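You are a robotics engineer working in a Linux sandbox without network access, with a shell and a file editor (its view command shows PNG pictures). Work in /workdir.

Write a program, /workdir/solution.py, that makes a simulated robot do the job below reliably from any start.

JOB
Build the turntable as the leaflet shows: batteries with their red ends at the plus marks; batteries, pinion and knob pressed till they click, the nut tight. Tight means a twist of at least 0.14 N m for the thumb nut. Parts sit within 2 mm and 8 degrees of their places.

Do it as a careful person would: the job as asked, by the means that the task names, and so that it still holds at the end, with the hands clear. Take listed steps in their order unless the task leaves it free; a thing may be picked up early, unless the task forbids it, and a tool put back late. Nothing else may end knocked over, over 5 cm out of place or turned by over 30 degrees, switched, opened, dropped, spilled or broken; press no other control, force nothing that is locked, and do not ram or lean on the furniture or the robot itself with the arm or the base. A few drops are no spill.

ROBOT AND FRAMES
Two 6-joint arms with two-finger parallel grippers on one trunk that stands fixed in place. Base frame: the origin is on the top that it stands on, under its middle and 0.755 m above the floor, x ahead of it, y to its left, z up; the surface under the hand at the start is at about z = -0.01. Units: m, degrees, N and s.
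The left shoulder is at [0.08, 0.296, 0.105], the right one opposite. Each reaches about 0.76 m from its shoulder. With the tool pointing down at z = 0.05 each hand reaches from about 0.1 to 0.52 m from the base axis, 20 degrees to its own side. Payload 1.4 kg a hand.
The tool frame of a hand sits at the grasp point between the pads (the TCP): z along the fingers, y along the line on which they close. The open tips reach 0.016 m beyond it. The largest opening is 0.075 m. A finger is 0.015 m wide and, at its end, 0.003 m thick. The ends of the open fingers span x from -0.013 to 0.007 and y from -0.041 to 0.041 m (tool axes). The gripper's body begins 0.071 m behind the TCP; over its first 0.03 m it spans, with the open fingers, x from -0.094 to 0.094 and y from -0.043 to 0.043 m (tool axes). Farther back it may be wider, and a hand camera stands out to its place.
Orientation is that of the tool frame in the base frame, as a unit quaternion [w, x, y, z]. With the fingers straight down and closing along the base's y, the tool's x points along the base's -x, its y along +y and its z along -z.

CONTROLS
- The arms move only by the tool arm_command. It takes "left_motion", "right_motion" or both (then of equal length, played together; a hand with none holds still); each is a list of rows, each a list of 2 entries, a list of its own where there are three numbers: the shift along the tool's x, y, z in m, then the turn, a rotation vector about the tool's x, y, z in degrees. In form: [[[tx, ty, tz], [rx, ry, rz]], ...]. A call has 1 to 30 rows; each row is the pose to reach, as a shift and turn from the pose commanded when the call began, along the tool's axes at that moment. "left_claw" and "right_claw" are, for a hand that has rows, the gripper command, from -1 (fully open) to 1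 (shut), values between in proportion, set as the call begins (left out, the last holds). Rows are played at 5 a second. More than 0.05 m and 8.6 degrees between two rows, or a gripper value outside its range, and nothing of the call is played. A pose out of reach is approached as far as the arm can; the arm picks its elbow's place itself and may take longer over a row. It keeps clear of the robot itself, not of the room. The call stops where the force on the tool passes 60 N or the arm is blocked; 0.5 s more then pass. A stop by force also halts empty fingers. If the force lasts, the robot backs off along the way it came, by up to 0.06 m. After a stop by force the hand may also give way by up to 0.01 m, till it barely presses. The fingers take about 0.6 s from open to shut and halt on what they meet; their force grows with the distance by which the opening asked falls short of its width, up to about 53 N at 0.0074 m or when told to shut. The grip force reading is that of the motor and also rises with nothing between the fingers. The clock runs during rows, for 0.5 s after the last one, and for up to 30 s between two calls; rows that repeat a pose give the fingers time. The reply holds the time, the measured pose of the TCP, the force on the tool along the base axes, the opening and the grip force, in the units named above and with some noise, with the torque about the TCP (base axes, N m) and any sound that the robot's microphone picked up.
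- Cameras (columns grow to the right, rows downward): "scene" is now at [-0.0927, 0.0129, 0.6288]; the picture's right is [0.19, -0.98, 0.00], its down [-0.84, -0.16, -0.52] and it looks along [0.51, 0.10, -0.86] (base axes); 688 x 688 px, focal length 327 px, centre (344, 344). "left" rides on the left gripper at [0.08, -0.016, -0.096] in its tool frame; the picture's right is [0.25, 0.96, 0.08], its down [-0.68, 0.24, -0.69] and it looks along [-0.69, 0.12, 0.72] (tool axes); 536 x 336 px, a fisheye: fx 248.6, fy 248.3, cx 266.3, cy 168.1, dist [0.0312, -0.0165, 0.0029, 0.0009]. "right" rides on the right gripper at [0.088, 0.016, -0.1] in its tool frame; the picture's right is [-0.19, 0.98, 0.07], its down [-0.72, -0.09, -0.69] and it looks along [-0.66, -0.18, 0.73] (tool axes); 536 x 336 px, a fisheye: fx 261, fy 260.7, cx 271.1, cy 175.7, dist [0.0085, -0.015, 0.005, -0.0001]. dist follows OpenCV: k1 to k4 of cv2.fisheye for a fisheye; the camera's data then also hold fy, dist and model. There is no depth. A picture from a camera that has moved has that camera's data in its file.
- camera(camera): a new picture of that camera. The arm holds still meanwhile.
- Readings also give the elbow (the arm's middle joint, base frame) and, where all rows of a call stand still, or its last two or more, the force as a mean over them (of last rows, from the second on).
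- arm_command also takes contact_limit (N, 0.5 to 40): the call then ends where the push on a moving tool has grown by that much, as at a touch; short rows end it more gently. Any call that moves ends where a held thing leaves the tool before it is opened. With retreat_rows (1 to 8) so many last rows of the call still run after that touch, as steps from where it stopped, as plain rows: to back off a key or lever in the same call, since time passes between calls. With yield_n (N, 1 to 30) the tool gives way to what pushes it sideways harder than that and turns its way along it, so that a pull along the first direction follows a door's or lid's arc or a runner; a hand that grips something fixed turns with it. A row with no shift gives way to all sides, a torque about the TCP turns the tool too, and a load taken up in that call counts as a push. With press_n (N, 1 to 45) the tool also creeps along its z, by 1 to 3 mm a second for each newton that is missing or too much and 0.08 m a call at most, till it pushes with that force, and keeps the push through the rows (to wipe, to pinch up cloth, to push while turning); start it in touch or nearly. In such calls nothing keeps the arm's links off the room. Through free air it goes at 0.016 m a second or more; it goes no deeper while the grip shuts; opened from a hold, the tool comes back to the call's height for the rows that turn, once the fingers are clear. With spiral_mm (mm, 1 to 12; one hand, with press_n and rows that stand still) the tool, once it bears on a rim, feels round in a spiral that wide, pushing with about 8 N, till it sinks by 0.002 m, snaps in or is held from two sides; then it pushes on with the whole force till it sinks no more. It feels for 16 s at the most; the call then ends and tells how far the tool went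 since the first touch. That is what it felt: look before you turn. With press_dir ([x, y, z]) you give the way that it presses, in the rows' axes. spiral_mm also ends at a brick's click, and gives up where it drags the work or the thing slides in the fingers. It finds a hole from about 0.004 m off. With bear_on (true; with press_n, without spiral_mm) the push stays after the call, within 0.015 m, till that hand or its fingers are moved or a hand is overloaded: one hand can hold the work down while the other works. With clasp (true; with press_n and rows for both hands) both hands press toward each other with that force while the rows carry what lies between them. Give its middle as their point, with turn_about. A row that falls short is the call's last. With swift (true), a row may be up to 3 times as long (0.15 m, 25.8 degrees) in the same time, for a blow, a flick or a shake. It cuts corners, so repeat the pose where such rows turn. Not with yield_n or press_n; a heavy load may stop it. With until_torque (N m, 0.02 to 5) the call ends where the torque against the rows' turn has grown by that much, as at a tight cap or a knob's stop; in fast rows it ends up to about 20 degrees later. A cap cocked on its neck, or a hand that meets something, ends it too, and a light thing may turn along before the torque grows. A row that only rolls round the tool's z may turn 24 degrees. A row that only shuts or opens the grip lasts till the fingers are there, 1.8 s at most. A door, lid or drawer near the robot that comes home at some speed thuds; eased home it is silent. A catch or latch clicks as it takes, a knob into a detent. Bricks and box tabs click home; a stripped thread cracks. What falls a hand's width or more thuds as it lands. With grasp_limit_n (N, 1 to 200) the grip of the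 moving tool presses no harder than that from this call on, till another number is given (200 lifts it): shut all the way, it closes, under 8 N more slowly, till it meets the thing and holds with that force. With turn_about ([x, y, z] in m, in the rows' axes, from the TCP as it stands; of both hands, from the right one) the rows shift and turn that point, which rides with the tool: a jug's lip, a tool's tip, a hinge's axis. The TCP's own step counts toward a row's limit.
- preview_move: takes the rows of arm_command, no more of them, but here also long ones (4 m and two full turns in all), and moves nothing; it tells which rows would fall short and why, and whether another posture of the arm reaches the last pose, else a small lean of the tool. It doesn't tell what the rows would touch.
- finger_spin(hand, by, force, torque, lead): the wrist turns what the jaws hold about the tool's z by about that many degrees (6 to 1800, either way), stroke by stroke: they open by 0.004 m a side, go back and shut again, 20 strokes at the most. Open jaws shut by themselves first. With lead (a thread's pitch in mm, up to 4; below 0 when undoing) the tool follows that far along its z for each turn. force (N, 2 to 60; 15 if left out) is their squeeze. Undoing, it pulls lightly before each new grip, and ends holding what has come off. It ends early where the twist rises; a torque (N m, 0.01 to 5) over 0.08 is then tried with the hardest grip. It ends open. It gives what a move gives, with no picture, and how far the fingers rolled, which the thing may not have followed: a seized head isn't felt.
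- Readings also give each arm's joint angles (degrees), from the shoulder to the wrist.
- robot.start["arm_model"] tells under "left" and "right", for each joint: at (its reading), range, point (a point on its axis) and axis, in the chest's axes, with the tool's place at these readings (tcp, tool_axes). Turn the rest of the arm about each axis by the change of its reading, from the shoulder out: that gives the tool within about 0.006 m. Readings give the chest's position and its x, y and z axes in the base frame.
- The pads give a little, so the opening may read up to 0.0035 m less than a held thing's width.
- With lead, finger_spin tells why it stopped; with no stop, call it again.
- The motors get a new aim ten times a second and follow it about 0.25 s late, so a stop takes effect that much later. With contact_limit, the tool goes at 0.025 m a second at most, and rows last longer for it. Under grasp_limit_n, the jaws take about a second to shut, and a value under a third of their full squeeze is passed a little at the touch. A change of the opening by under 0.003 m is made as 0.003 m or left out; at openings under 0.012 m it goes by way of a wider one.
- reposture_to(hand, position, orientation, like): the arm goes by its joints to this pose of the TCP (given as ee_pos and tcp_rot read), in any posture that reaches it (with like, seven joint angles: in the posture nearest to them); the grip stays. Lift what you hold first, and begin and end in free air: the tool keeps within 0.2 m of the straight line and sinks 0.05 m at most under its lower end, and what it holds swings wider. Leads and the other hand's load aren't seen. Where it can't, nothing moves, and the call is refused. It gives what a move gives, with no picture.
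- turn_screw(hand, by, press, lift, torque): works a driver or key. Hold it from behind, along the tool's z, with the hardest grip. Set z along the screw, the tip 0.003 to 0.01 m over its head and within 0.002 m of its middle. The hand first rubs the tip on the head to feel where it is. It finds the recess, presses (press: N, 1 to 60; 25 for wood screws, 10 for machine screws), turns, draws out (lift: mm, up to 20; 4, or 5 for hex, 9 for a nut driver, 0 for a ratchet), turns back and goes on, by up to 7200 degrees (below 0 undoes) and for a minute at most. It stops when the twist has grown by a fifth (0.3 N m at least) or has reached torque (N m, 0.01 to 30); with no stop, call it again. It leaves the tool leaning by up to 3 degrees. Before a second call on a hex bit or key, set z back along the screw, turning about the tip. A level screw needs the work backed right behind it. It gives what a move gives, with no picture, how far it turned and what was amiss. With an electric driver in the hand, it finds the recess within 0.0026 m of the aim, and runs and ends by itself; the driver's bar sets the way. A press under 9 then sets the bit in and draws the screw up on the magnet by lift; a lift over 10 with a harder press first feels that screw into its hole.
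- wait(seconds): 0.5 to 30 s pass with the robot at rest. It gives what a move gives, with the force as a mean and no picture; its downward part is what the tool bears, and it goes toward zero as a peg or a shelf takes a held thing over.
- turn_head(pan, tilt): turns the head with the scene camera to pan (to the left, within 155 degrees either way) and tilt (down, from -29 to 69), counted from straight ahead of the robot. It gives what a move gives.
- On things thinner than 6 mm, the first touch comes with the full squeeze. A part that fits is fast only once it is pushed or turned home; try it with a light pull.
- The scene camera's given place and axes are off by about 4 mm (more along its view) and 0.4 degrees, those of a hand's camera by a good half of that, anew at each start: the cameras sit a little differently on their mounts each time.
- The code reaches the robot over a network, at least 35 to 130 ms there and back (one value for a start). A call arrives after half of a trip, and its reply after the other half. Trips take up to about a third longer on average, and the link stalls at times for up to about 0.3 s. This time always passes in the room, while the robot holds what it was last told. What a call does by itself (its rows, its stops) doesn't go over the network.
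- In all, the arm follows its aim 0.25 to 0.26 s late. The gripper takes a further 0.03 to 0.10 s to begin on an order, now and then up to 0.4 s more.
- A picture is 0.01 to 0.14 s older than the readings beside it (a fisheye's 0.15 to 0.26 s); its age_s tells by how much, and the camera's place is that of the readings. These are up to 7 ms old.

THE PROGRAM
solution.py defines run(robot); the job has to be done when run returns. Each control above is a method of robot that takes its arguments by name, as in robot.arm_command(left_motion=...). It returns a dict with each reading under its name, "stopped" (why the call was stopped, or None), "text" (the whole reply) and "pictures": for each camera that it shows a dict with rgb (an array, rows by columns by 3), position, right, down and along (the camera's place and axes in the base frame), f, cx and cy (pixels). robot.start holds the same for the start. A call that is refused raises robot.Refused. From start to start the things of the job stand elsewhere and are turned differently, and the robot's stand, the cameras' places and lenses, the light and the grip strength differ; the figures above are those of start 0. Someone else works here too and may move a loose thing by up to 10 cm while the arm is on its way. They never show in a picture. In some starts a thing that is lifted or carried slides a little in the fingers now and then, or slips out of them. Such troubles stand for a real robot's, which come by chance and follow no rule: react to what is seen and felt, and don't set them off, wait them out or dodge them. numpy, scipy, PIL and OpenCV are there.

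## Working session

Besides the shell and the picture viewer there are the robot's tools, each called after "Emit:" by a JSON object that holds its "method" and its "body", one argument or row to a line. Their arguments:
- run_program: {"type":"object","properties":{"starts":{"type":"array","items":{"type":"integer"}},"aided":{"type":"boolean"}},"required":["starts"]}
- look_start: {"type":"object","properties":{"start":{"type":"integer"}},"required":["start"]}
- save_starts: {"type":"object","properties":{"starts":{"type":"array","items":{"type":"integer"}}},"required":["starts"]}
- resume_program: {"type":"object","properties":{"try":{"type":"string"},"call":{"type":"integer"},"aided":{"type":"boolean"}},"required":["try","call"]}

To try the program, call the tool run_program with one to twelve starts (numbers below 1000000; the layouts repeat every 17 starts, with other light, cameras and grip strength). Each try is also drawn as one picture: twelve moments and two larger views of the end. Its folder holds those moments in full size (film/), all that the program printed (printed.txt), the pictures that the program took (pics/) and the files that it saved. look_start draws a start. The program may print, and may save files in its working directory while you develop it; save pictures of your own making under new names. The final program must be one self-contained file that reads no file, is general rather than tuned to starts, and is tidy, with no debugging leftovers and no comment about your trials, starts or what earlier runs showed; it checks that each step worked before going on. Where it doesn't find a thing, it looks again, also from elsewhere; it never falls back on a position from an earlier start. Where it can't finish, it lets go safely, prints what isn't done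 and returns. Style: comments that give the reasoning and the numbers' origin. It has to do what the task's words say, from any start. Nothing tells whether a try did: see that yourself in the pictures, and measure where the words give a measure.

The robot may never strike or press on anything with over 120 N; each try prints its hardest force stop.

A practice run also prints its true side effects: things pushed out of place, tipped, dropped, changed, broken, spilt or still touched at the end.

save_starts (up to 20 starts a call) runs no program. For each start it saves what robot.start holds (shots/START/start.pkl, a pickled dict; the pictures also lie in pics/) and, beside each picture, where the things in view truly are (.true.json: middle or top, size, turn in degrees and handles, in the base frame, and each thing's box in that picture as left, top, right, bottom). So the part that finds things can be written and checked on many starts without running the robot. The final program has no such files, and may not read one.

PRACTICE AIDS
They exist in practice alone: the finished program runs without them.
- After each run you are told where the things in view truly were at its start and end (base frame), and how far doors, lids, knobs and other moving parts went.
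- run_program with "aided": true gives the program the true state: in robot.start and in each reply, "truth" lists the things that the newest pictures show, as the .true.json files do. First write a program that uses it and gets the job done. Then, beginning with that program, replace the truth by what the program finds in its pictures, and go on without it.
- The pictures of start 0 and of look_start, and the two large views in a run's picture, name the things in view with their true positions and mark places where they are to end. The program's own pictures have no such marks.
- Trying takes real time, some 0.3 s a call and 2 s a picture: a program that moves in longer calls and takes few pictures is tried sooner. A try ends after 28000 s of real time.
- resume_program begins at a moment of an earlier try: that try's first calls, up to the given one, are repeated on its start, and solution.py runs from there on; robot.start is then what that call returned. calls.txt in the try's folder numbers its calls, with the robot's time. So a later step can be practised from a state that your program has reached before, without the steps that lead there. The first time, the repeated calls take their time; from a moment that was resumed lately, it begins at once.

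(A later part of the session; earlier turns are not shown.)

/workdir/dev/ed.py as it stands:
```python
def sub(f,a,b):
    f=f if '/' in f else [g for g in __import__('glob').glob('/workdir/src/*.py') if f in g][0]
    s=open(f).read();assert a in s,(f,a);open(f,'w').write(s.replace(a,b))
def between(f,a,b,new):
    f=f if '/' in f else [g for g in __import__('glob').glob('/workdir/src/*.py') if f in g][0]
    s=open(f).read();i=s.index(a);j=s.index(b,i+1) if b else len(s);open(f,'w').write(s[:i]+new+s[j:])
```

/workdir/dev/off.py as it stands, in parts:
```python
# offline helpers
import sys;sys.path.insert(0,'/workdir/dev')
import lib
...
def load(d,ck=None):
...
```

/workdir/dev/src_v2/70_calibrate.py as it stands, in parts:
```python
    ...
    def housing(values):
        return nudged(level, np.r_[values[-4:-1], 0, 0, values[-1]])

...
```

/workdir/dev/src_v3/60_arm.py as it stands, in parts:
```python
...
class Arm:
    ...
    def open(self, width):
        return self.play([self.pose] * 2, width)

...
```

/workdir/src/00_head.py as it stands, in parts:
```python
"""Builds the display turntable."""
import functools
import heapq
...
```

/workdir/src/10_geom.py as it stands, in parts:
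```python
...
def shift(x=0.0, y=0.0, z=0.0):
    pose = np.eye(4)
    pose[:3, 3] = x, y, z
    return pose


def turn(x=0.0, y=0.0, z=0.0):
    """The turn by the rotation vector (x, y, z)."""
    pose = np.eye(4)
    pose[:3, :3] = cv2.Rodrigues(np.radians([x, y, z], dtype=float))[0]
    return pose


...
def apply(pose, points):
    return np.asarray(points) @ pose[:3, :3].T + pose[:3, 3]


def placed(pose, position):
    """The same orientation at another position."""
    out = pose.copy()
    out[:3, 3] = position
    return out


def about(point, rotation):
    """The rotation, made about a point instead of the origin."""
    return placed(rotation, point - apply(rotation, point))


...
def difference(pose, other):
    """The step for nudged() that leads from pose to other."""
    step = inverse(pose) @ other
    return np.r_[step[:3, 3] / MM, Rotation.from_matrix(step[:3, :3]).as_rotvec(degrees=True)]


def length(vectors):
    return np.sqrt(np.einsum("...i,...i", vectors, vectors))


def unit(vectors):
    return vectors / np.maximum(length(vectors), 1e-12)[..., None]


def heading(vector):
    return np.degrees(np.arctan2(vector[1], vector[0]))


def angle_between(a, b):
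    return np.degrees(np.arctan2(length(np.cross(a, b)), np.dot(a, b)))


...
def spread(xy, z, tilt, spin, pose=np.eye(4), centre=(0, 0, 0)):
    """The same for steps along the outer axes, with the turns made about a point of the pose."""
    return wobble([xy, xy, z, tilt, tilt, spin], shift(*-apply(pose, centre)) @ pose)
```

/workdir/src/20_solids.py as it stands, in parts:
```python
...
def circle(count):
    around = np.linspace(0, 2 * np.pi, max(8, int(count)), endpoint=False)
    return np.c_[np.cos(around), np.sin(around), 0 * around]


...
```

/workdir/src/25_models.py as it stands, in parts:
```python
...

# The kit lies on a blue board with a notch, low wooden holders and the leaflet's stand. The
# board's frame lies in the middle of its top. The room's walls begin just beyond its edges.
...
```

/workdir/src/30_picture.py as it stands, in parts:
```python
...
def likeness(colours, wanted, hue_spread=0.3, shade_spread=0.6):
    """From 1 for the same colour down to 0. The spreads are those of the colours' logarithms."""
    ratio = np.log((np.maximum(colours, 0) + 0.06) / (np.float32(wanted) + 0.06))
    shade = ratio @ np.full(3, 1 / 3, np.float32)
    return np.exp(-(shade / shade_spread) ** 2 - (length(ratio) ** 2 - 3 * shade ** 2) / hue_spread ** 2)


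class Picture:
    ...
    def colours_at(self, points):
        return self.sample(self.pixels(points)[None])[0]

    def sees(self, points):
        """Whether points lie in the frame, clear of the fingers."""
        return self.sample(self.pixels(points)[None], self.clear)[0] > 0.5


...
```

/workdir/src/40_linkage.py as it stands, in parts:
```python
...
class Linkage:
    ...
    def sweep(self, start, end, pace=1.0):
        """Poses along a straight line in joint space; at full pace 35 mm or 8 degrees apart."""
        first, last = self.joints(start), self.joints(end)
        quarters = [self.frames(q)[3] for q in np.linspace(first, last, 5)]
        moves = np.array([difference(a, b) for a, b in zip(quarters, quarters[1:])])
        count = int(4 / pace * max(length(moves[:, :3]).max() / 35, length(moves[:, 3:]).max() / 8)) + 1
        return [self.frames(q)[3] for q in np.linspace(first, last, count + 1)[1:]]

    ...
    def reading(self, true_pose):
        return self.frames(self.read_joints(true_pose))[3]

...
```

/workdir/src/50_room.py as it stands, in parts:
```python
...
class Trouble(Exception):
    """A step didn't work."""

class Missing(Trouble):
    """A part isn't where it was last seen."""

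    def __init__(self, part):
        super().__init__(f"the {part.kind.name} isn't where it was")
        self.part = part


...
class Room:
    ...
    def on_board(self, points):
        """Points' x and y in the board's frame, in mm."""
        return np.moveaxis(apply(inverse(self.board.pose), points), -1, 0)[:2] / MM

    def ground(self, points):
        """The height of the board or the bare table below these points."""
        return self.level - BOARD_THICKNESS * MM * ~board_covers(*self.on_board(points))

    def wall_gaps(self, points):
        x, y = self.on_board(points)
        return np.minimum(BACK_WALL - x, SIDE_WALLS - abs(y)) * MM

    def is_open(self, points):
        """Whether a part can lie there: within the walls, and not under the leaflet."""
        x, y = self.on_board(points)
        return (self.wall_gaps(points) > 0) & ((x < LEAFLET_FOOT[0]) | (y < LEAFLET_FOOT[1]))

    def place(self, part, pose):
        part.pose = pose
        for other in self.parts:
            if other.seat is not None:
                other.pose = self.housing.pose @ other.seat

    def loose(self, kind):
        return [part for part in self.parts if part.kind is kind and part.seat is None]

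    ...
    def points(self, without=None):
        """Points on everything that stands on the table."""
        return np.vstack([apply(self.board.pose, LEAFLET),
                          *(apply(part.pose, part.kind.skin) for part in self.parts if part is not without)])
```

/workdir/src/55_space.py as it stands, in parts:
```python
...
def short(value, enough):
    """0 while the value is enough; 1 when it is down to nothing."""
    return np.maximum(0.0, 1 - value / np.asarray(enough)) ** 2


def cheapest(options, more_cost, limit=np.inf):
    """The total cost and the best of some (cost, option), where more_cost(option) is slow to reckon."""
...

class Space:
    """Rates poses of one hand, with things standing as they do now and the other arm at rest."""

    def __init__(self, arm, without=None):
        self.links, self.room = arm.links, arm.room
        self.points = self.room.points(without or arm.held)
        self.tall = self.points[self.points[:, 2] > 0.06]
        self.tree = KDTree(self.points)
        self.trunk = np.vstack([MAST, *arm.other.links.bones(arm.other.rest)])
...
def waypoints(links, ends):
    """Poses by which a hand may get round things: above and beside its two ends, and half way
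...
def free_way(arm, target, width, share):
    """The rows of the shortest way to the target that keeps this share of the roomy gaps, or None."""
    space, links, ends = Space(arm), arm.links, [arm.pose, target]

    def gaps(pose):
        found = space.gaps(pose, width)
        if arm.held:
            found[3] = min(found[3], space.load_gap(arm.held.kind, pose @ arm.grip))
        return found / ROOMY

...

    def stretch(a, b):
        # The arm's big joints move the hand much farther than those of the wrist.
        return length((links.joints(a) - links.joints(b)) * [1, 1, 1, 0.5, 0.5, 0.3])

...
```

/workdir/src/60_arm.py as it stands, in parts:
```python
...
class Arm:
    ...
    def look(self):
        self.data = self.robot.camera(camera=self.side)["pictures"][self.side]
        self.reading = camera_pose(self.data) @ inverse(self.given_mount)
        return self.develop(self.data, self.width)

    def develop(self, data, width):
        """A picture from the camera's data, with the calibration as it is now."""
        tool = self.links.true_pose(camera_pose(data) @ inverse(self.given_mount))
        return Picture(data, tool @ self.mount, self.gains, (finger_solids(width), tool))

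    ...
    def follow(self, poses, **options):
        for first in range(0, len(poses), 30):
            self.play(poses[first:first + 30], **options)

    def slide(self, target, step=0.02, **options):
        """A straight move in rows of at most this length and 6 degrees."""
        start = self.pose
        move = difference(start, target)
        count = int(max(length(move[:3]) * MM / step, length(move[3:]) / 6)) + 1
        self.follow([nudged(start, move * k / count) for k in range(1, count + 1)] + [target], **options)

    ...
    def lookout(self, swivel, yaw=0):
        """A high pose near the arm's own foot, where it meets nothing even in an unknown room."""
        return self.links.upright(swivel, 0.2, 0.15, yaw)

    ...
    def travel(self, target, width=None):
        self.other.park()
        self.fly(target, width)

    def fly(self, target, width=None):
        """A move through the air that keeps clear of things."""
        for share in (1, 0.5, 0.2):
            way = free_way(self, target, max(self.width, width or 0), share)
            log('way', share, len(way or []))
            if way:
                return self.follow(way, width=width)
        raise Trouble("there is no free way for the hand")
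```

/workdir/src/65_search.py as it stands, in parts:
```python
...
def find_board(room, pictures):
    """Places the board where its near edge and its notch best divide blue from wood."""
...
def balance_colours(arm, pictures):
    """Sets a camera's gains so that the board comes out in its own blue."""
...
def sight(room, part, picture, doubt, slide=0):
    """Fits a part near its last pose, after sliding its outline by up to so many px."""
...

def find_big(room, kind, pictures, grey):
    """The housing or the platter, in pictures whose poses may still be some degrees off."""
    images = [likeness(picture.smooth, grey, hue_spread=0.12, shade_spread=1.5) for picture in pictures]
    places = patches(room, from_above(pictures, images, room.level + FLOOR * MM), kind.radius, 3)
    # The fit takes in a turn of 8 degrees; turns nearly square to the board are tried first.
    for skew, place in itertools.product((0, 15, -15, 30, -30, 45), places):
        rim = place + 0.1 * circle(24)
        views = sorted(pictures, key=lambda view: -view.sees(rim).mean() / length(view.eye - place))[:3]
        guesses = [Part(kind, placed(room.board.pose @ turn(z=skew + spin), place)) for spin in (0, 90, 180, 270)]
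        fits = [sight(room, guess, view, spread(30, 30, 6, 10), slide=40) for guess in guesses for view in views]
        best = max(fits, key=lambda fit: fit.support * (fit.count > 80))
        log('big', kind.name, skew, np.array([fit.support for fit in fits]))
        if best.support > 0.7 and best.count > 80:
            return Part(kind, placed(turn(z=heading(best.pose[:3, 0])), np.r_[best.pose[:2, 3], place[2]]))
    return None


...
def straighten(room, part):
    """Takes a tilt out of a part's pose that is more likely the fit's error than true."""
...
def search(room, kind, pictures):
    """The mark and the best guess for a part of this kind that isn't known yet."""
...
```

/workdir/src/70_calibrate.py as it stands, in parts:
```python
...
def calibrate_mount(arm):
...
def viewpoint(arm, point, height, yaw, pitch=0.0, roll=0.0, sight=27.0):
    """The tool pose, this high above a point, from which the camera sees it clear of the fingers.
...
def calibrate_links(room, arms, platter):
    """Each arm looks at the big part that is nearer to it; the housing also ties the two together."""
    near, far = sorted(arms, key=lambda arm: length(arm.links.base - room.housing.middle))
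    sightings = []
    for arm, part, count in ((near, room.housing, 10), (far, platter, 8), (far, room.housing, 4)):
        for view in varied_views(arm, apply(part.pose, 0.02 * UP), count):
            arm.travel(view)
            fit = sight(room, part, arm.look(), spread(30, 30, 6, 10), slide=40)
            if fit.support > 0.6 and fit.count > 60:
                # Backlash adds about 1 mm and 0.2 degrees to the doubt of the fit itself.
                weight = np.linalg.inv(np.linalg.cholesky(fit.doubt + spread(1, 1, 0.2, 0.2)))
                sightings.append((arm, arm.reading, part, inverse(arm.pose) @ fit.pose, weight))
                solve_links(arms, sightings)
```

View /tmp/m.png

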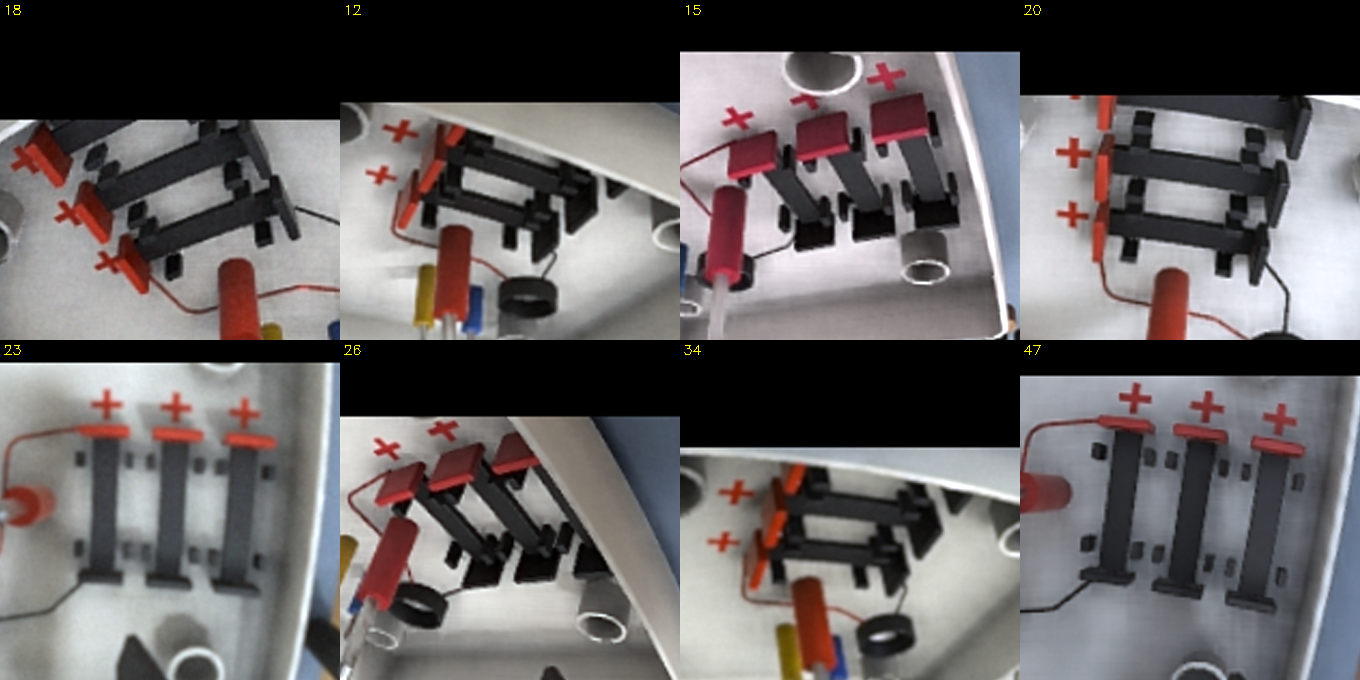

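```bash
cd /workdir && cat > src/75_survey.py <<'F'


# ----------------------------------------------------------------------------
# Getting to know the table.
# ----------------------------------------------------------------------------

def look_round(arms, offset):
    """Pictures from the lookouts, as (arm, data). The right arm only turns its hand toward its wall."""
    lookouts = {"left": [(swivel, 0) for swivel in (-70, -50, -25, 0, 25, 50, 75, 100)],
                "right": [(70, 0), (50, 0), (25, 0), (10, -90), (10, -45), (0, 0)]}
    shots = []
    for arm in arms:
        for swivel, yaw in lookouts[arm.side]:
            view = arm.lookout(swivel, yaw + offset)
            arm.follow(arm.links.sweep(arm.pose, view) + [view])
            arm.look()
            shots.append((arm, arm.data))
    return shots


def developed(shots, only=None):
    return [arm.develop(data, OPEN) for arm, data in shots if only in (arm, None)]


def get_bearings(room, arms):
    """Finds the board, the housing and the platter, and calibrates the arms on them. Returns the pictures."""
    for arm in arms:
        arm.follow(arm.links.sweep(arm.pose, arm.lookout(arm.links.joints(arm.pose)[0])), width=OPEN)
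        calibrate_mount(arm)
    shots = []
    for offset in (0, 20, -20):
        shots += look_round(arms, offset)
        find_board(room, developed(shots))
        for arm in arms:
            balance_colours(arm, developed(shots, arm))
        room.housing = find_big(room, HOUSING, developed(shots))
        platter = find_big(room, PLATTER, developed(shots))
        if room.housing and platter:
            break
    else:
        raise Trouble("the housing or the platter isn't to be seen")
    room.parts += [room.housing, platter]
    calibrate_links(room, arms, platter)
    room.board.pose[2, 3] = room.housing.pose[2, 3]
    find_board(room, developed(shots))
    return developed(shots)


def photograph(arms, point, height, side=UP):
    """A list with a picture of a point, taken from about this side; empty if no arm gets there."""
    for arm in sorted(arms, key=lambda arm: length(arm.links.base - point)):
        options, space = [], Space(arm)
        for yaw, pitch, roll, angle in itertools.product(range(-120, 121, 20), (-20, 0, 20, 35), (-25, 0, 25), (22, 32)):
            view = viewpoint(arm, point, height, yaw, pitch, roll, angle)
            off_side = angle_between((view @ arm.mount)[:3, 3] - point, side)
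            options.append((length(np.array([off_side / 25, pitch / 25, roll / 25, yaw / 150])) ** 2, view))
        _, view = cheapest(options, lambda view: 2 * space.cost(view, OPEN, enough=0.025), 2 * CRAMPED)
        if view is not None:
            with contextlib.suppress(NoWay):
                arm.travel(view, OPEN)
                return [arm.look()]
    log('no view', point)
    return []


def survey(room, arms, stagger=0.0):
    """Pictures all over the open table, in a winding order. Each covers about 0.15 m each way."""
    spots = np.array([(x, y + stagger, 0) for row, y in enumerate(np.linspace(-0.5, 0.5, 8))
                      for x in np.linspace(-0.27, 0.1, 4)[::(-1) ** row] - stagger / 2])
    spots = apply(room.board.pose, spots)
    return [picture for spot in spots[room.is_open(spots)] for picture in photograph(arms, spot, 0.125)]


def close_ups(arms, point, sides):
    return [picture for side in sides for picture in photograph(arms, point, 0.075, side)]


def hollowness(kind, pose, pictures):
    """How much darker than its rim the middle of a part's underside is, in the picture that faces it best."""
    picture = min(pictures, key=lambda view: unit(view.eye - pose[:3, 3]) @ pose[:3, 2])
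    middle, rim = (np.median(picture.colours_at(apply(pose, radius * circle(12))))
                   for radius in (1.5 * MM, 0.65 * kind.radius))
    return 1 - middle / rim


def tell_ends(room, arms, part):
    """The knob has the same outline either way round; when it lies, only its hole tells its ends apart."""
    axis = part.pose[:3, 2]
    pictures = close_ups(arms, part.middle, (UP + 1.2 * axis, UP - 1.2 * axis))
    marks = []
    for picture, spin in zip(pictures, (180, 0)):
        pose = sight(room, part, picture, part.spread(4, 2, 4, 6), slide=10).pose
        marks.append((hollowness(part.kind, pose @ about(part.kind.middle, turn(x=spin)), [picture]), spin))
    log('ends', marks)
    part.pose = part.pose @ about(part.kind.middle, turn(x=max(marks, default=(0, 0))[1]))


def find(room, arms, kind, pictures):
    """Adds one more part of a kind to the room. A doubtful guess gets close pictures, and if
    three guesses lead to nothing, the table is photographed anew. The list of pictures grows."""
    for attempt in range(12):
        mark, part = search(room, kind, pictures)
        log('FIND', kind.name, attempt, round(mark, 2), part and part.middle * 1e3, part and part.pose[:3, 2])
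        # The more pictures have failed to show anything better, the less a guess needs.
        if mark > SURE - 0.05 * min(attempt, 1) - 0.01 * attempt:
            straighten(room, part)
            if kind is KNOB and part.pose[2, 2] < 0.7:
                tell_ends(room, arms, part)
            room.parts.append(part)
            return
        if part and attempt % 3 < 2:
            pictures += close_ups(arms, part.middle, UP + apply(turn(z=70 * attempt), [(0, 0.5, 0), (0, -0.5, 0)]))
        else:
            pictures += survey(room, arms, 0.07 * np.cos(attempt))
    raise Trouble(f"a {kind.name} isn't to be seen")


def find_again(room, arms, part):
    """Looks for a part that has been moved or has fallen, beginning round its last place."""
    room.parts.remove(part)
    middle = np.r_[part.middle[:2], room.level]
    pictures = [picture for spot in (middle, *(middle + 0.08 * circle(8)[::2]))
                for picture in photograph(arms, spot, 0.125)]
    if part is room.housing or part.kind is PLATTER:
        found = find_big(room, part.kind, pictures) or find_big(room, part.kind, survey(room, arms))
        if not found:
            raise Trouble(f"the {part.kind.name} isn't to be seen")
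        room.parts.append(part)
        room.place(part, found.pose)
    else:
        find(room, arms, part.kind, pictures)


def find_plus_sides(room, pictures):
    """For each bay, the side in y that is redder: there are the plus mark and a red end plate."""
    sides = []
    for x in BAYS:
        redness = 0
        patch = np.array(list(itertools.product(range(x - 5, x + 6, 2), range(26, 46, 2), [FLOOR]))) * MM
        ends = [apply(room.housing.pose, patch * [1, side, 1]) for side in (1, -1)]
        for picture in pictures:
            if picture.sees(np.vstack(ends)).all():
                change = (picture.colours_at(ends[0]) - picture.colours_at(ends[1])).mean(0)
                redness += change @ [2, -1, -1] / length(picture.eye - ends[0][0]) ** 4
        log('redness', redness)
        sides.append(1 if redness > 0 else -1)
    return sides
F
cat > src/80_plan.py <<'F'


# ----------------------------------------------------------------------------
# Planning how a part gets to its seat: in one go, or by way of free spots on the
# table, where it is stood up, turned round or left for the other arm.
# ----------------------------------------------------------------------------

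PINCH = 11 * MM  # along the tool's z, the middle of the patch with which the fingertips hold
TIPS = np.array([(x, y, 16) for x in (-5, 7) for y in (-1, 1)])  # mm, but y is only a side
SPARE = 14  # mm by which the fingers open wider than a part


def grip_on(kind, lean):
    """The tool's pose in a part's frame, leaning about the line on which the fingers close."""
    corner = 5 * np.cos(np.radians(lean)) + 7 * abs(np.sin(np.radians(lean)))
    height = kind.top / 2 if kind is BATTERY or abs(lean) >= 60 else kind.top - kind.depth + corner
    return shift(z=height * MM) @ DOWN @ turn(y=lean) @ shift(z=-PINCH)


def leans(kind):
    """A hand leans by about 45 degrees at most, so that leans near 45 serve to stand a part up."""
    sizes = (0, 12, 24, 36) + ((43, 47, 52, 60, 75, 90, 105, 120, 135) if kind.rolls else ())
    return sorted({side * size for size in sizes for side in (-1, 1) if size > 45 or kind is not BATTERY})


def grasps(room, kind, pose, lean):
    """(cost, tool pose) for the ways to hold a part at this pose with this lean."""
    if kind is not RED_GEAR:  # all the others are round where they are held
        pose = pose @ turn(z=heading(pose[2, :3]))
    tools = pose @ np.array([turn(z=spin) for spin in range(0, 360, 90 if kind is RED_GEAR else 10)])
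    tools, options = tools @ grip_on(kind, lean), []
    for tool in tools[tools[:, 2, 2] < -0.55]:
        # Where the fingertips would meet the ground, they have to hold the part higher up.
        tips = apply(tool, TIPS * [1, kind.width / 2 + 2.5, 1] * MM)
        rise = max(0, (room.ground(tips) + 0.5 * MM - tips[:, 2]).max())
        flaws = np.array([angle_between(tool[:3, 2], -UP) / 20, rise / MM / 1.5, tool[2, 1] / 0.25])
        if rise < 4 * MM:
            options.append((flaws @ flaws, shift(z=rise) @ tool))
    return options


def best_grasp(space, kind, options, leeway=1):
    """The cost and the pose of the best of these grasps for which an arm has room."""
    def cost(tool):
        cramp = space.cost(tool, kind.width + SPARE)
        return cramp + (space.links.joints(tool)[5] / 150) ** 2 if cramp < leeway * CRAMPED else np.inf

    return cheapest(options, cost)


def free_spots(room, arms, part):
    """Roomy places for a part: some that both arms reach well, and some near where it is."""
    kind, spots = part.kind, TABLE[::8, ::8].reshape(-1, 3)
    spots = spots[(spots[:, 0] > 0.13) & room.is_open(spots) & (room.wall_gaps(spots) > 0.13)]
    spots = spots + np.outer(room.ground(spots), UP)
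    gaps = KDTree(room.points(without=part)[:, :2]).query(spots[:, :2])[0] - kind.reach
    uneven = (room.ground(spots[:, None] + (kind.reach + 0.012) * circle(16)) != spots[:, 2:]).mean(1)
    # The platter is too big to keep off the board's edge, but also to tilt much on it.
    flaws = 8 * short(gaps, 0.06) + np.where(gaps < 0.012, np.inf, uneven * (4 if kind is PLATTER else 1000))
    reaches = np.array([length((spots - arm.links.base)[:, :2]) for arm in arms])
    chosen = []
    for costs in (flaws + (reaches.max(0) / 0.3) ** 4,
                  flaws + ((reaches.min(0) - 0.28) / 0.08) ** 2 + 4 * length(spots - part.middle)):
        for _ in range(4):
            if costs.min() < 30:
                chosen.append(spots[costs.argmin()])
                costs[length(spots - chosen[-1]) < 0.05] = np.inf
    return chosen


def stopovers(room, arms, part):
    """Poses in which a part may be put down on its way."""
    kind, turns = part.kind, []
    if kind is not BATTERY:
        turns += [turn(z=spin) for spin in ((0, 45) if kind is RED_GEAR else (0,))]
    if kind is BATTERY or part.pose[2, 2] < 0.7:
        turns += [turn(z=yaw) @ turn(y=90) for yaw in range(0, 360, 45)]
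    poses = []
    for pose, spot in itertools.product(turns, free_spots(room, arms, part)):
        lowest = apply(pose, kind.skin)[:, 2].min()
        poses.append(placed(pose, spot - np.r_[apply(pose, kind.middle)[:2], lowest]))
    return poses


def plan(room, arms, part, seat, leeway, limit):
    """The cost of the best way for a part into its seat, and the first leg of it: the
    arm, its lean, and where it puts the part down (None for the seat). The first arm builds."""
    kind = part.kind
    places = [part.pose, room.housing.pose @ seat.pose, *stopovers(room, arms, part)]
    spaces = {arm: Space(arm, without=part) for arm in arms}
    holds = list(itertools.product(arms, leans(kind)))

    @functools.cache
    def options(place, lean):
        return grasps(room, kind, places[place], lean)

    # The nodes are places, by their numbers, and holds; each leg joins one with the other.
    def legs(node):
        for other in range(1, len(places)) if node in holds else holds:
            (arm, lean), place = (node, other) if node in holds else (other, node)
            if length(places[place][:3, 3] - arm.links.base) < 0.65 and (place != 1 or arm is arms[0]):
                least = min((cost for cost, _ in options(place, lean)), default=np.inf)
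                # A leaning hand matters most at the seat, where it has to be exact.
                yield 2 + least * (4 if place == 1 else 1), other

    def more_cost(a, b):
        (arm, lean), place = (a, b) if a in holds else (b, a)
        cost, _ = best_grasp(spaces[arm], kind, options(place, lean), leeway)
        return cost - min(cost for cost, _ in options(place, lean))

    cost, path = shortest_path(legs, more_cost, limit)
    log('plan', kind.name, part.middle * 1e3, round(cost, 1), [(n[0].side, n[1]) if n in holds else (places[n][:3, 3] * 1e3).round().tolist() for n in path])
    return cost, path and (*path[1], None if path[2] == 1 else places[path[2]])


def next_move(room, arms, seat):
    """The part that is easiest to bring to a seat, and the first leg of its way."""
    for leeway in (1, 2, 4):
        best = np.inf, None
        for part in sorted(room.loose(seat.kind), key=lambda part: length(part.middle - room.housing.middle)):
            cost, leg = plan(room, arms, part, seat, leeway, best[0] - 1)
            if leg:
                best = cost, (part, *leg)
        if best[1]:
            return best[1]
    raise Trouble(f"no hand gets at the {seat.kind.name}")
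F
python - <<'F'
import sys;sys.path.insert(0,'/workdir/dev')
from ed import *
sub('00_','import functools','import contextlib\nimport functools')
sub('50_','class Missing(Trouble)','''class NoWay(Trouble):
    """No free way leads to a pose; nothing has moved."""


class Missing(Trouble)''')
sub('60_','raise Trouble("there is no free way','raise NoWay("there is no free way')
sub('65_','def find_big(room, kind, pictures, grey):','def find_big(room, kind, pictures):')
sub('65_','''    images = [likeness(picture.smooth, grey,''','''    grey = kind.solids[0].shades.mean()
    images = [likeness(picture.smooth, grey,''')
sub('70_','''            arm.travel(view)
''','''            with contextlib.suppress(NoWay):
                arm.travel(view)
''')
sub('55_','class Space:','''def shortest_path(legs, more_cost, limit=np.inf):
    """The cost and the nodes of the best path from node 0 to node 1. legs(node) gives (cost, next
    node); more_cost(node, next node) is slow, and only reckoned for a leg that is about to be used."""
    order, done = itertools.count(), set()
    queue = [(0, next(order), True, [0])]
    while queue and queue[0][0] < limit:
        cost, _, checked, path = heapq.heappop(queue)
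        if path[-1] in done:
            continue
        if not checked:
            heapq.heappush(queue, (cost + more_cost(*path[-2:]), next(order), True, path))
        elif path[-1] == 1:
            return cost, path
        else:
            done.add(path[-1])
            for more, node in legs(path[-1]):
                heapq.heappush(queue, (cost + more, next(order), False, [*path, node]))
    return np.inf, []


class Space:''')
between('55_','    def stretch(a, b):',None,'''    nodes = ends + waypoints(links, ends)
    # The arm's big joints move the hand much farther than those of the wrist.
    joints = np.array([links.joints(node) for node in nodes]) * [1, 1, 1, 0.5, 0.5, 0.3]
    to_go = length(joints - joints[1])

    def detours(a):
        return zip(length(joints - joints[a]) + to_go - to_go[a] + 3, range(len(nodes)))

    def blocked(a, b):
        return 0 if all(map(is_free, links.sweep(nodes[a], nodes[b], pace=0.4)[::-1])) else np.inf

    _, path = shortest_path(detours, blocked)
    # The repeated row keeps the arm from cutting the corner.
    return [row for a, b in zip(path, path[1:]) for row in (*links.sweep(nodes[a], nodes[b]), nodes[b])]
''')
sub('55_','roomy gaps, or None.','roomy gaps, if there is one.')
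sub('25_','''# The kit lies on a blue''','''

class Seat:
    """Where a part belongs in the housing (mm). Its foot, a point of its own frame, has to find the
    seat at the height `entry`, and may have to pass over the spindle's tip at `approach` before that."""

    def __init__(self, kind, at, height, entry, clicks=False, approach=0, posture=np.eye(4), foot=(0, 0, 0)):
        self.kind, self.clicks, self.foot = kind, clicks, np.array(foot) * MM
        self.place, self.entry, self.approach = np.r_[at, height], entry, max(entry, approach)
        self.pose = shift(*self.place * MM) @ posture @ shift(*-self.foot)


def leaflet_steps(plus_sides):
    """The seats in the leaflet's order. A battery's z points to its red end."""
    return [*(Seat(BATTERY, (x, 0), 16.9, 29, clicks=True, posture=turn(x=-90 * plus), foot=(0, 0, 25))
              for x, plus in zip(BAYS, plus_sides)),
            Seat(MOTOR, MOTOR_AT, 6, 15.5), Seat(PINION, MOTOR_AT, 29, 38, clicks=True),
            Seat(BLUE_GEAR, BLUE_AT, 29.3, 44.6), Seat(YELLOW_GEAR, YELLOW_AT, 36, 51.5),
            Seat(RED_GEAR, (0, 0), 45.4, 86), *(Seat(POST, at, 6.2, 22.2) for at in SOCKETS),
            Seat(PLATTER, (0, 0), 52.3, 63, approach=86), Seat(KNOB, KNOB_AT, 42, 54, clicks=True),
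            Seat(NUT, (0, 0), 75.5, 86)]


# The kit lies on a blue''')
F
cat > dev/tp.py <<'F'
import sys;sys.path.insert(0,'/workdir/dev')
from off import *
for d in sys.argv[1:]:
    st=pickle.load(open(f'/tmp/room{d}.pkl','rb'));room=st['room'];arms=st['arms'];t0=time.time();o=[]
    for a in arms: a.reading=a.links.reading(a.rest)
    for seat in leaflet_steps([-1]*3):
        s=seat.kind.name[:4].upper()
        for i in range(4):
            try: part,arm,lean,stop=next_move(room,arms,seat)
            except Trouble as e: s+=' FAIL';part=room.loose(seat.kind)[0];s+=str((part.middle*1e3).round());break
            sp=Space(arm,part);c=[]
            for P in (part.pose,room.housing.pose@seat.pose if stop is None else stop):
                _,t=best_grasp(sp,part.kind,grasps(room,part.kind,P,lean),4);c.append(f'{sp.cost(t,part.kind.width+14):.0f}'+(f'/{angle_between(t[:3,2],-UP):.0f}' if t[2,2]>-.99 else ''))
            s+=f' {arm.side[0]}{lean}({",".join(c)})'
            if stop is None: break
            part.pose=stop
            if part.kind is PLATTER: s+=str((part.middle*1e3).round())
        part.seat=seat.pose;room.place(room.housing,room.housing.pose);o.append(s)
    print(d,round(time.time()-t0),'; '.join(o))
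F
python dev/tp.py 18 47 12 15 > /tmp/o1 & python dev/tp.py 34 26 20 23 >/tmp/o2; wait; cat /tmp/o1 /tmp/o2
```

```text
18 93 BATT r-90(0,0) l-90(0,4/20); BATT r-90(1,0) l-90(0,3/10); BATT r75(2/18,0/15) l-90(0,4/10); MOTO l12(0/12,1/12); PINI l0(0,0); BLUE l0(0,0); YELL l0(0,0); RED  l0(0,0); BALL l0(0,1); BALL l0(0,0); BALL l0(0,0); BALL l0(0,0); PLAT r0(0,0)[200. -90.   3.] l0(0,0); SPEE r-36(0/36,0/36) l0(0,0); THUM r0(0,0) l0(0,0)
47 98 BATT l-90(0/21,4/20); BATT l-90(0/20,1/10); BATT FAIL[519. -43.   6.]; MOTO l0(0,1); PINI l0(0,0); BLUE l0(0,0); YELL l0(0,0); RED  l0(0,0); BALL l0(0,1); BALL l0(0,0); BALL l0(0,0); BALL l-90(0,0) r47(7/43,6/47) l0(0,0); PLAT r0(0,0)[260. -70.   4.] l0(0,0); SPEE FAIL[ 147. -316.    2.]; THUM r36(1/36,2/36) l0(0,0)
12 150 BATT l-90(0,4/20); BATT l90(0/10,3/10); BATT r-75(3/25,0/15) l-90(0,3/10); MOTO l0(0,1); PINI l0(0,0); BLUE l0(0,0); YELL l0(0,0); RED  l0(0,0); BALL l0(0,1); BALL l0(0,0); BALL l0(0,0); BALL r90(0,0) r47(7/43,6/47) l0(0,0); PLAT r-12(0/12,0/12)[240. -30.   2.] l0(0,0); SPEE r24(6/24,0/24) l0(0,0); THUM FAIL[ 118. -357.    4.]
15 50 BATT l-90(0,4/20); BATT l-90(2/10,1/10); BATT r105(9/33,0/15) l-90(0,3/10); MOTO l0(0,1); PINI l0(0,0); BLUE l0(0,0); YELL l0(0,0); RED  l0(0,0); BALL l0(0,1); BALL l0(0,0); BALL l0(0,0); BALL l0(0,0); PLAT r0(0,0)[160. -70.   5.] l0(0,0); SPEE l0(0,0); THUM r-24(1/24,0/24) l0(0,0)
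34 79 BATT l105(0/18,6/18); BATT l105(0/25,2/15); BATT r-75(10/33,0/15) l-90(0,3/10); MOTO l0(0,1); PINI l0(0,0); BLUE l0(0,0); YELL l0(0,0); RED  l0(1,0); BALL l0(0,1); BALL l0(0,0); BALL l0(0,0); BALL l47(7/43,6/47) l0(0,0); PLAT r12(0/12,0/12)[200. -70.   0.] l0(0,0); SPEE r0(0,0) l0(0,0); THUM r12(0/12,0/12) l0(0,0)
26 64 BATT l-90(0,4/20); BATT l-90(0/16,1/10); BATT l-120(19/30,0/30) l-90(0,3/10); MOTO l0(0,1); PINI l0(0,0); BLUE l0(0,0); YELL l0(0,0); RED  l0(0,0); BALL l0(0,1); BALL l0(0,0); BALL l0(0,0); BALL l0(0,0); PLAT r0(0,0)[200. -50.   5.] l0(0,0); SPEE r0(0,0) l0(0,0); THUM r-24(0/24,0/24) l0(0,0)
20 79 BATT l-90(0,5/20); BATT l105(0/15,2/15); BATT r90(0/10,0) l-90(0,3/10); MOTO l0(1,1); PINI r0(0,0) l0(0,0); BLUE l0(0,0); YELL l0(0,0); RED  l0(0,0); BALL l0(0,1); BALL l0(0,0); BALL l0(0,0); BALL l0(0,0); PLAT r12(0/12,0/12)[260. -70.   1.] l0(0,0); SPEE r12(1/12,0/12) l0(0,0); THUM r24(1/24,0/24) l0(0,0)
23 70 BATT r-90(0,0) l-90(0,4/20); BATT r-135(8/45,2/45) l-90(0/10,1/10); BATT FAIL[ 195. -300.    4.]; MOTO l0(0,1); PINI l0(0,0); BLUE l0(0,0); YELL l0(0,0); RED  l0(0,0); BALL l0(0,1); BALL l0(0,0); BALL l0(0,0); BALL l0(4,0); PLAT r0(0,0)[260. -50.   3.] l0(0,0); SPEE r-36(0/36,0/36) l0(0,0); THUM r0(0,0) l0(0,0)
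```

```bash
cd /workdir && python - <<'F'
import sys;sys.path.insert(0,'/workdir/dev')
from ed import *
between('80_','def grasps(','def free_spots','''def grasps(room, kind, pose, lean):
    """(cost, tool pose) for the ways to hold a part at this pose with this lean."""
    # All parts but the red gear are round where they are held.
    spins = SPINS[::len(SPINS) // 4] if kind is RED_GEAR else turn(z=heading(pose[2, :3])) @ SPINS
    tools = pose @ spins @ grip_on(kind, lean)
    # Where the fingertips would meet the ground, they have to hold the part higher up.
    tips = (TIPS * [1, kind.width / 2 + 2.5, 1] * MM) @ tools[:, :3, :3].swapaxes(1, 2) + tools[:, None, :3, 3]
    rises = (room.ground(tips) + 0.5 * MM - tips[..., 2]).max(1, initial=0)
    tools[:, 2, 3] += rises
    tilts = np.degrees(np.arccos(-tools[:, 2, 2].clip(-1, 1)))
    costs = (tilts / 20) ** 2 + (rises / MM / 1.5) ** 2 + (tools[:, 2, 1] / 0.3) ** 2
    usable = (tilts < 57) & (rises < 4 * MM)
    return list(zip(costs[usable], tools[usable]))


def best_grasp(space, options, opening, leeway):
    """The cost and the pose of the best of these grasps for which an arm has room."""
    def cost(tool):
        cramp = space.cost(tool, opening)
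        return cramp if cramp < leeway * CRAMPED else np.inf

    return cheapest([(flaw + (space.links.joints(tool)[5] / 150) ** 2, tool) for flaw, tool in options], cost)


''')
sub('80_',"SPARE = 14  # mm by which the fingers open wider than a part","SPINS = np.array([turn(z=spin) for spin in range(0, 360, 6)])\nSPARE, SPARE_AT_SEAT = 14, 5  # mm by which the fingers open wider than a part")
sub('80_',"cost, _ = best_grasp(spaces[arm], kind, options(place, lean), leeway)","opening = kind.width + (SPARE_AT_SEAT if place == 1 else SPARE)\n        cost, _ = best_grasp(spaces[arm], options(place, lean), opening, leeway)")
F
cat > /tmp/t1.py <<'F'
import sys;sys.path.insert(0,'/workdir/dev')
from off import *
for d,xy in ((47,(519,-43)),(47,(147,-316)),(12,(118,-357)),(23,(195,-300)),(26,(487,24)),(34,(458,-107))):
    st=pickle.load(open(f'/tmp/room{d}.pkl','rb'));room=st['room'];arms=st['arms']
    part=min(room.parts,key=lambda p:length(p.middle[:2]*1e3-xy));k=part.kind
    print(d,k.name,part.middle*1e3,part.pose[:3,2],'wall',room.wall_gaps(part.middle)*1e3,'board',room.on_board(part.middle))
    o=[]
    for a in arms:
        sp=Space(a,part)
        for l in leans(k):
            for c,t in grasps(room,k,part.pose,l):
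                g=sp.gaps(t,k.width+14)
                if g[0]>-25: o.append((short(g,(6,.02,.017,.005))@(1,8,16,4),a.side,l,round(c,1),g*[1,1e3,1e3,1e3],a.links.joints(t).round()))
    for e in sorted(o,key=lambda e:e[0]+e[3])[:4]: print('  ',round(e[0],1),*e[1:])
F
python /tmp/t1.py; python - <<'F'
import pickle
d=pickle.load(open('/workdir/shots/0/start.pkl','rb'))
m=d['arm_model']['right']
for k,v in m.items(): print(k,v)
F
```

```text
47 battery [519.33 -42.77   6.45] [ 0.68 -0.73 -0.  ] wall 25.471484215492012 board [ 151.53 -132.66]
   88.1 right 135 11.7 [ 24.97 136.97   5.26 -17.43] [ 46.  62.  54.  62. -45.  85.]
   106.6 right 135 8.7 [ 12.7  114.87  -4.16 -17.61] [ 46.  69.  41.  74. -45.  85.]
   113.2 right 120 8.1 [ 24.21 146.43 -23.88  -6.37] [ 43.  57.  55.  62. -30.  90.]
   147.8 right 135 11.7 [-14.07  96.51 -14.34 -17.67] [ 46.  82.  14.  94. -45.  85.]
47 speed knob [ 146.71 -315.56    2.34] [-1.    0.05 -0.  ] wall 152.09329216299153 board [-190.54 -442.91]
   44.3 right 105 8.2 [ 20.14 -24.89   9.25   2.93] [-30.   4. 139.  65.  18.  36.]
   54.1 right 120 2.3 [ 20.77 -31.4   98.82   2.19] [ -6.   9. 136.  65.  -1.   3.]
   54.5 right 120 2.5 [ 20.83 -31.24 100.     1.47] [ -2.   9. 136.  65.  -5.  -4.]
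   41.5 right 105 16.3 [ 18.46 -21.48 100.    -1.65] [ 26.  10. 139.  67. -26. -43.]
12 thumb nut [ 118.42 -356.81    4.09] [-0. -0.  1.] wall 80.20935973855762 board [-171.79 -514.79]
   39.8 right 24 1.4 [ 18.   -24.31  14.62   3.84] [ -2.  -9. 148.  63. -12.  27.]
   40.1 right 36 3.2 [ 19.33 -22.95  31.54   0.51] [ 11.   2. 147.  64. -16.  24.]
   41.0 right 36 3.2 [ 20.86 -23.38  30.87   0.42] [  7.   4. 145.  64. -15.  22.]
   43.4 right 24 1.4 [ 16.81 -25.04  11.95   2.  ] [  2. -11. 149.  63. -12.  29.]
23 battery [ 194.85 -299.66    4.17] [-0.94  0.17 -0.31] wall 147.31862953989207 board [-176.93 -447.68]
   17.9 right 135 4.0 [20.6  -9.91 51.42  5.44] [ -9.  15. 127.  66.   9.   7.]
   16.8 right 135 5.7 [20.58 -9.01 62.72 10.16] [ -7.  14. 126.  66.   6.   1.]
   16.3 right 135 8.4 [20.22 -8.59 72.48 13.92] [ -5.  14. 126.  67.   3.  -5.]
   21.7 right 135 3.6 [ 20.3  -11.26  38.51   1.36] [-11.  16. 126.  67.  12.  14.]
26 battery [482.49  21.54   9.6 ] [ 0.99  0.1  -0.  ] wall 45.83342049751883 board [ 131.17 -172.41]
   11.9 left -135 9.3 [ 52.   133.66  27.91  -3.61] [-43.  36.  88.  26.  35.  36.]
   11.9 right -135 9.3 [ 66.44 128.21  27.91  -3.61] [ 42.  33.  94.  11. -21. -31.]
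   19.0 left -120 3.1 [ 48.61 102.25  -1.52  17.7 ] [-37.  41.  74.  42.  20.  39.]
   19.0 right -120 3.1 [38.96 90.91 -1.52 17.7 ] [ 40.  45.  67.  42. -16. -31.]
34 battery [ 455.59 -108.57    5.16] [0.76 0.66 0.  ] wall 76.15789415136143 board [ 100.84 -272.85]
   0.0 right -120 5.4 [ 59.54 125.85  17.13   4.67] [ 27.  22. 106.  21.   2.  15.]
   2.5 right -120 3.4 [ 56.93 116.99  10.28   4.74] [ 24.  23. 104.  24.   8.  15.]
   1.6 left 105 5.3 [21.33 16.13 12.1   5.86] [-55.  60.  45.  59.  17. -84.]
   0.1 right -120 8.2 [ 62.25 125.75  24.22   4.17] [ 29.  21. 108.  19.  -4.  16.]
at [0.39, 26.2, 0.0, 72.03, 82.95, 89.77, 0.47]
range [[-148.0, 173.0], [-88.0, 118.0], [0.0, 0.0], [2.0, 175.0], [-88.0, 88.0], [2.0, 178.0], [-118.0, 118.0]]
point [[0.06, -0.3, -0.0409], [0.08, -0.2998, 0.0], [0.08, -0.2998, 0.0], [0.1966, -0.299, 0.2369], [0.4476, -0.2973, 0.2612], [0.4856, -0.2971, 0.1864], [0.4454, -0.2972, 0.1519]]
axis [[0.0, 0.0, 1.0], [-0.0068, 1.0, 0.0], [0.0, 0.0, 0.0], [-0.0068, 1.0, 0.0], [-0.0068, 1.0, 0.0], [-0.9998, -0.0068, 0.0208], [-0.0208, 0.0038, -0.9998]]
slides [False, False, False, False, False, False, False]
tcp [0.3986, -0.2967, 0.0219]
tool_axes [[-0.9998, 0.0013, 0.0208], [0.0014, 1.0, 0.0038], [-0.0208, 0.0038, -0.9998]]
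```

```bash
cd /workdir && cat > solution.py <<'F'
import sys;sys.path.insert(0,'/workdir/dev')
from lib import *
def run(robot):
    room=Room();R=Arm(robot,'right',room);out=[]
    R.follow(R.links.sweep(R.pose,R.lookout(10))+[R.lookout(10)]);R.slide(R.lookout(10))
    for sw,yaw,pitch,roll in itertools.product((0,-40),(0,45,90,-90),(-45,-30,-15,0,20),(0,25,-25)):
        P=[shift(*R.links.base[:2],.012)@turn(z=sw)@shift(r)@turn(y=-pitch)@turn(x=roll)@turn(z=yaw)@DOWN for r in np.linspace(.22,.046,30)+.1*(pitch>0)]
        m=[difference(R.reading,p) for p in P]
        try: t=robot.preview_move(right_motion=[[(v[:3]*MM).tolist(),v[3:].tolist()] for v in m])['text']
        except Exception as e: t='ERR '+str(e)
        out.append(((sw,yaw,pitch,roll),P,t))
    pickle.dump(out,open('prev.pkl','wb'))
F
```

```text
(no output)
```

Emit:
{"method": "run_program", "body": {
  "starts": [12],
  "aided": true
}}

```text
start 12: the program ran to its end; ended at 9 s after 122 calls; force stops 0; side effects: none; picture: runs/031_start12/film.png
truly, at the start (base frame, m): motor middle [0.232, 0.018, 0.008], turned -53.0 degrees; blue gear middle [0.25, 0.589, 0.008], turned 155.0 degrees; yellow gear middle [0.21, 0.385, 0.008], turned -78.0 degrees; red gear middle [0.248, 0.45, 0.01], turned -14.0 degrees; ball post middle [0.229, 0.511, 0.024], turned 20.0 degrees; ball post middle [0.173, 0.447, 0.024], turned 170.0 degrees; ball post middle [0.175, 0.542, 0.024], turned 88.0 degrees; platter middle [0.334, -0.337, 0.012], turned -12.0 degrees; pinion middle [0.153, -0.024, -0.002], turned 144.0 degrees; battery middle [0.438, -0.131, 0.008], turned 113.0 degrees; battery middle [0.297, -0.059, -0.001], turned 17.0 degrees; battery middle [0.4, -0.035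, 0.008], turned 85.0 degrees; thumb nut middle [0.119, -0.354, 0.008], turned 0.0 degrees; speed knob middle [0.161, -0.237, 0.009], turned 60.0 degrees; turntable leaflet middle [0.406, 0.506, 0.133], turned -93.0 degrees; pair of orange shorts middle [0.098, 0.955, 0.19], its own corners (two of the hem, then the upper outer ends) [[0.057, 0.967, 0.158], [0.055, 0.848, 0.158], [0.163, 0.832, 0.161], [0.196, 0.972, 0.159]], the middle of its top edge [0.116, 0.877, 0.158], 18% lying open
truly, at the end (base frame, m): motor middle [0.232, 0.018, 0.008], turned -53.0 degrees; blue gear middle [0.25, 0.589, 0.008], turned 155.0 degrees; yellow gear middle [0.21, 0.385, 0.008], turned -78.0 degrees; red gear middle [0.248, 0.45, 0.01], turned -14.0 degrees; ball post middle [0.229, 0.511, 0.024], turned 20.0 degrees; ball post middle [0.173, 0.447, 0.024], turned 170.0 degrees; ball post middle [0.175, 0.542, 0.024], turned 88.0 degrees; platter middle [0.334, -0.337, 0.012], turned -12.0 degrees; pinion middle [0.153, -0.024, -0.002], turned 144.0 degrees; battery middle [0.297, -0.059, -0.001], turned 17.0 degrees; battery middle [0.4, -0.035, 0.008], turned 85.0 degrees; thumb nut middle [0.119, -0.354, 0.008], turned 0.0 degrees; speed knob middle [0.161, -0.237, 0.009], turned 60.0 degrees; turntable leaflet middle [0.406, 0.506, 0.133], turned -93.0 degrees; pair of orange shorts middle [0.098, 0.955, 0.19], its own corners (two of the hem, then the upper outer ends) [[0.057, 0.967, 0.158], [0.055, 0.848, 0.158], [0.163, 0.832, 0.161], [0.196, 0.972, 0.159]], the middle of its top edge [0.116, 0.877, 0.158], 18% lying open; carton leaflet middle [0.187, -0.297, -0.211], turned 177.0 degrees
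```

```bash
cd /workdir && python - <<'F'
import pickle,glob
o=pickle.load(open(sorted(glob.glob('runs/*/prev.pkl'))[-1],'rb'))
for i in (0,9,39,70): print(o[i][0],o[i][2][:700],'\n')
F
```

```text
(0, 0, -45, 0) right hand would fall short: row 26, 27, 28, 29, 30 (row 26: the arm would meet the robot's body; short by 0.009 m and 0.0 degrees; no clear posture reaches the last pose from here; it does with the tool turned by [-15.0, 21.0, 15.0] degrees about the base axes) 

(0, 0, 0, 0) right hand would fall short: row 11, 12, 13, 14, 15, 16, 17, 18, 19, 20, 21, 22, 23, 24, 25, 26, 27, 28, 29, 30 (row 11: the arm would meet the robot's body; short by 0.007 m and 0.0 degrees; no clear posture reaches the last pose from here) 

(0, 90, 0, 0) right hand would fall short: row 18, 19, 20, 21, 22, 23, 24, 25, 26, 27, 28, 29, 30 (row 18: the arm would meet the robot's body; short by 0.006 m and 0.0 degrees; no clear posture reaches the last pose from here) 

(-40, 0, 0, 25) right hand would fall short: row 13, 14, 15, 16, 17, 18, 19, 20, 21, 22, 23, 24, 25, 26, 27, 28, 29, 30 (row 13: the arm would meet the robot's body; short by 0.008 m and 0.0 degrees; no clear posture reaches the last pose from here) 
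```

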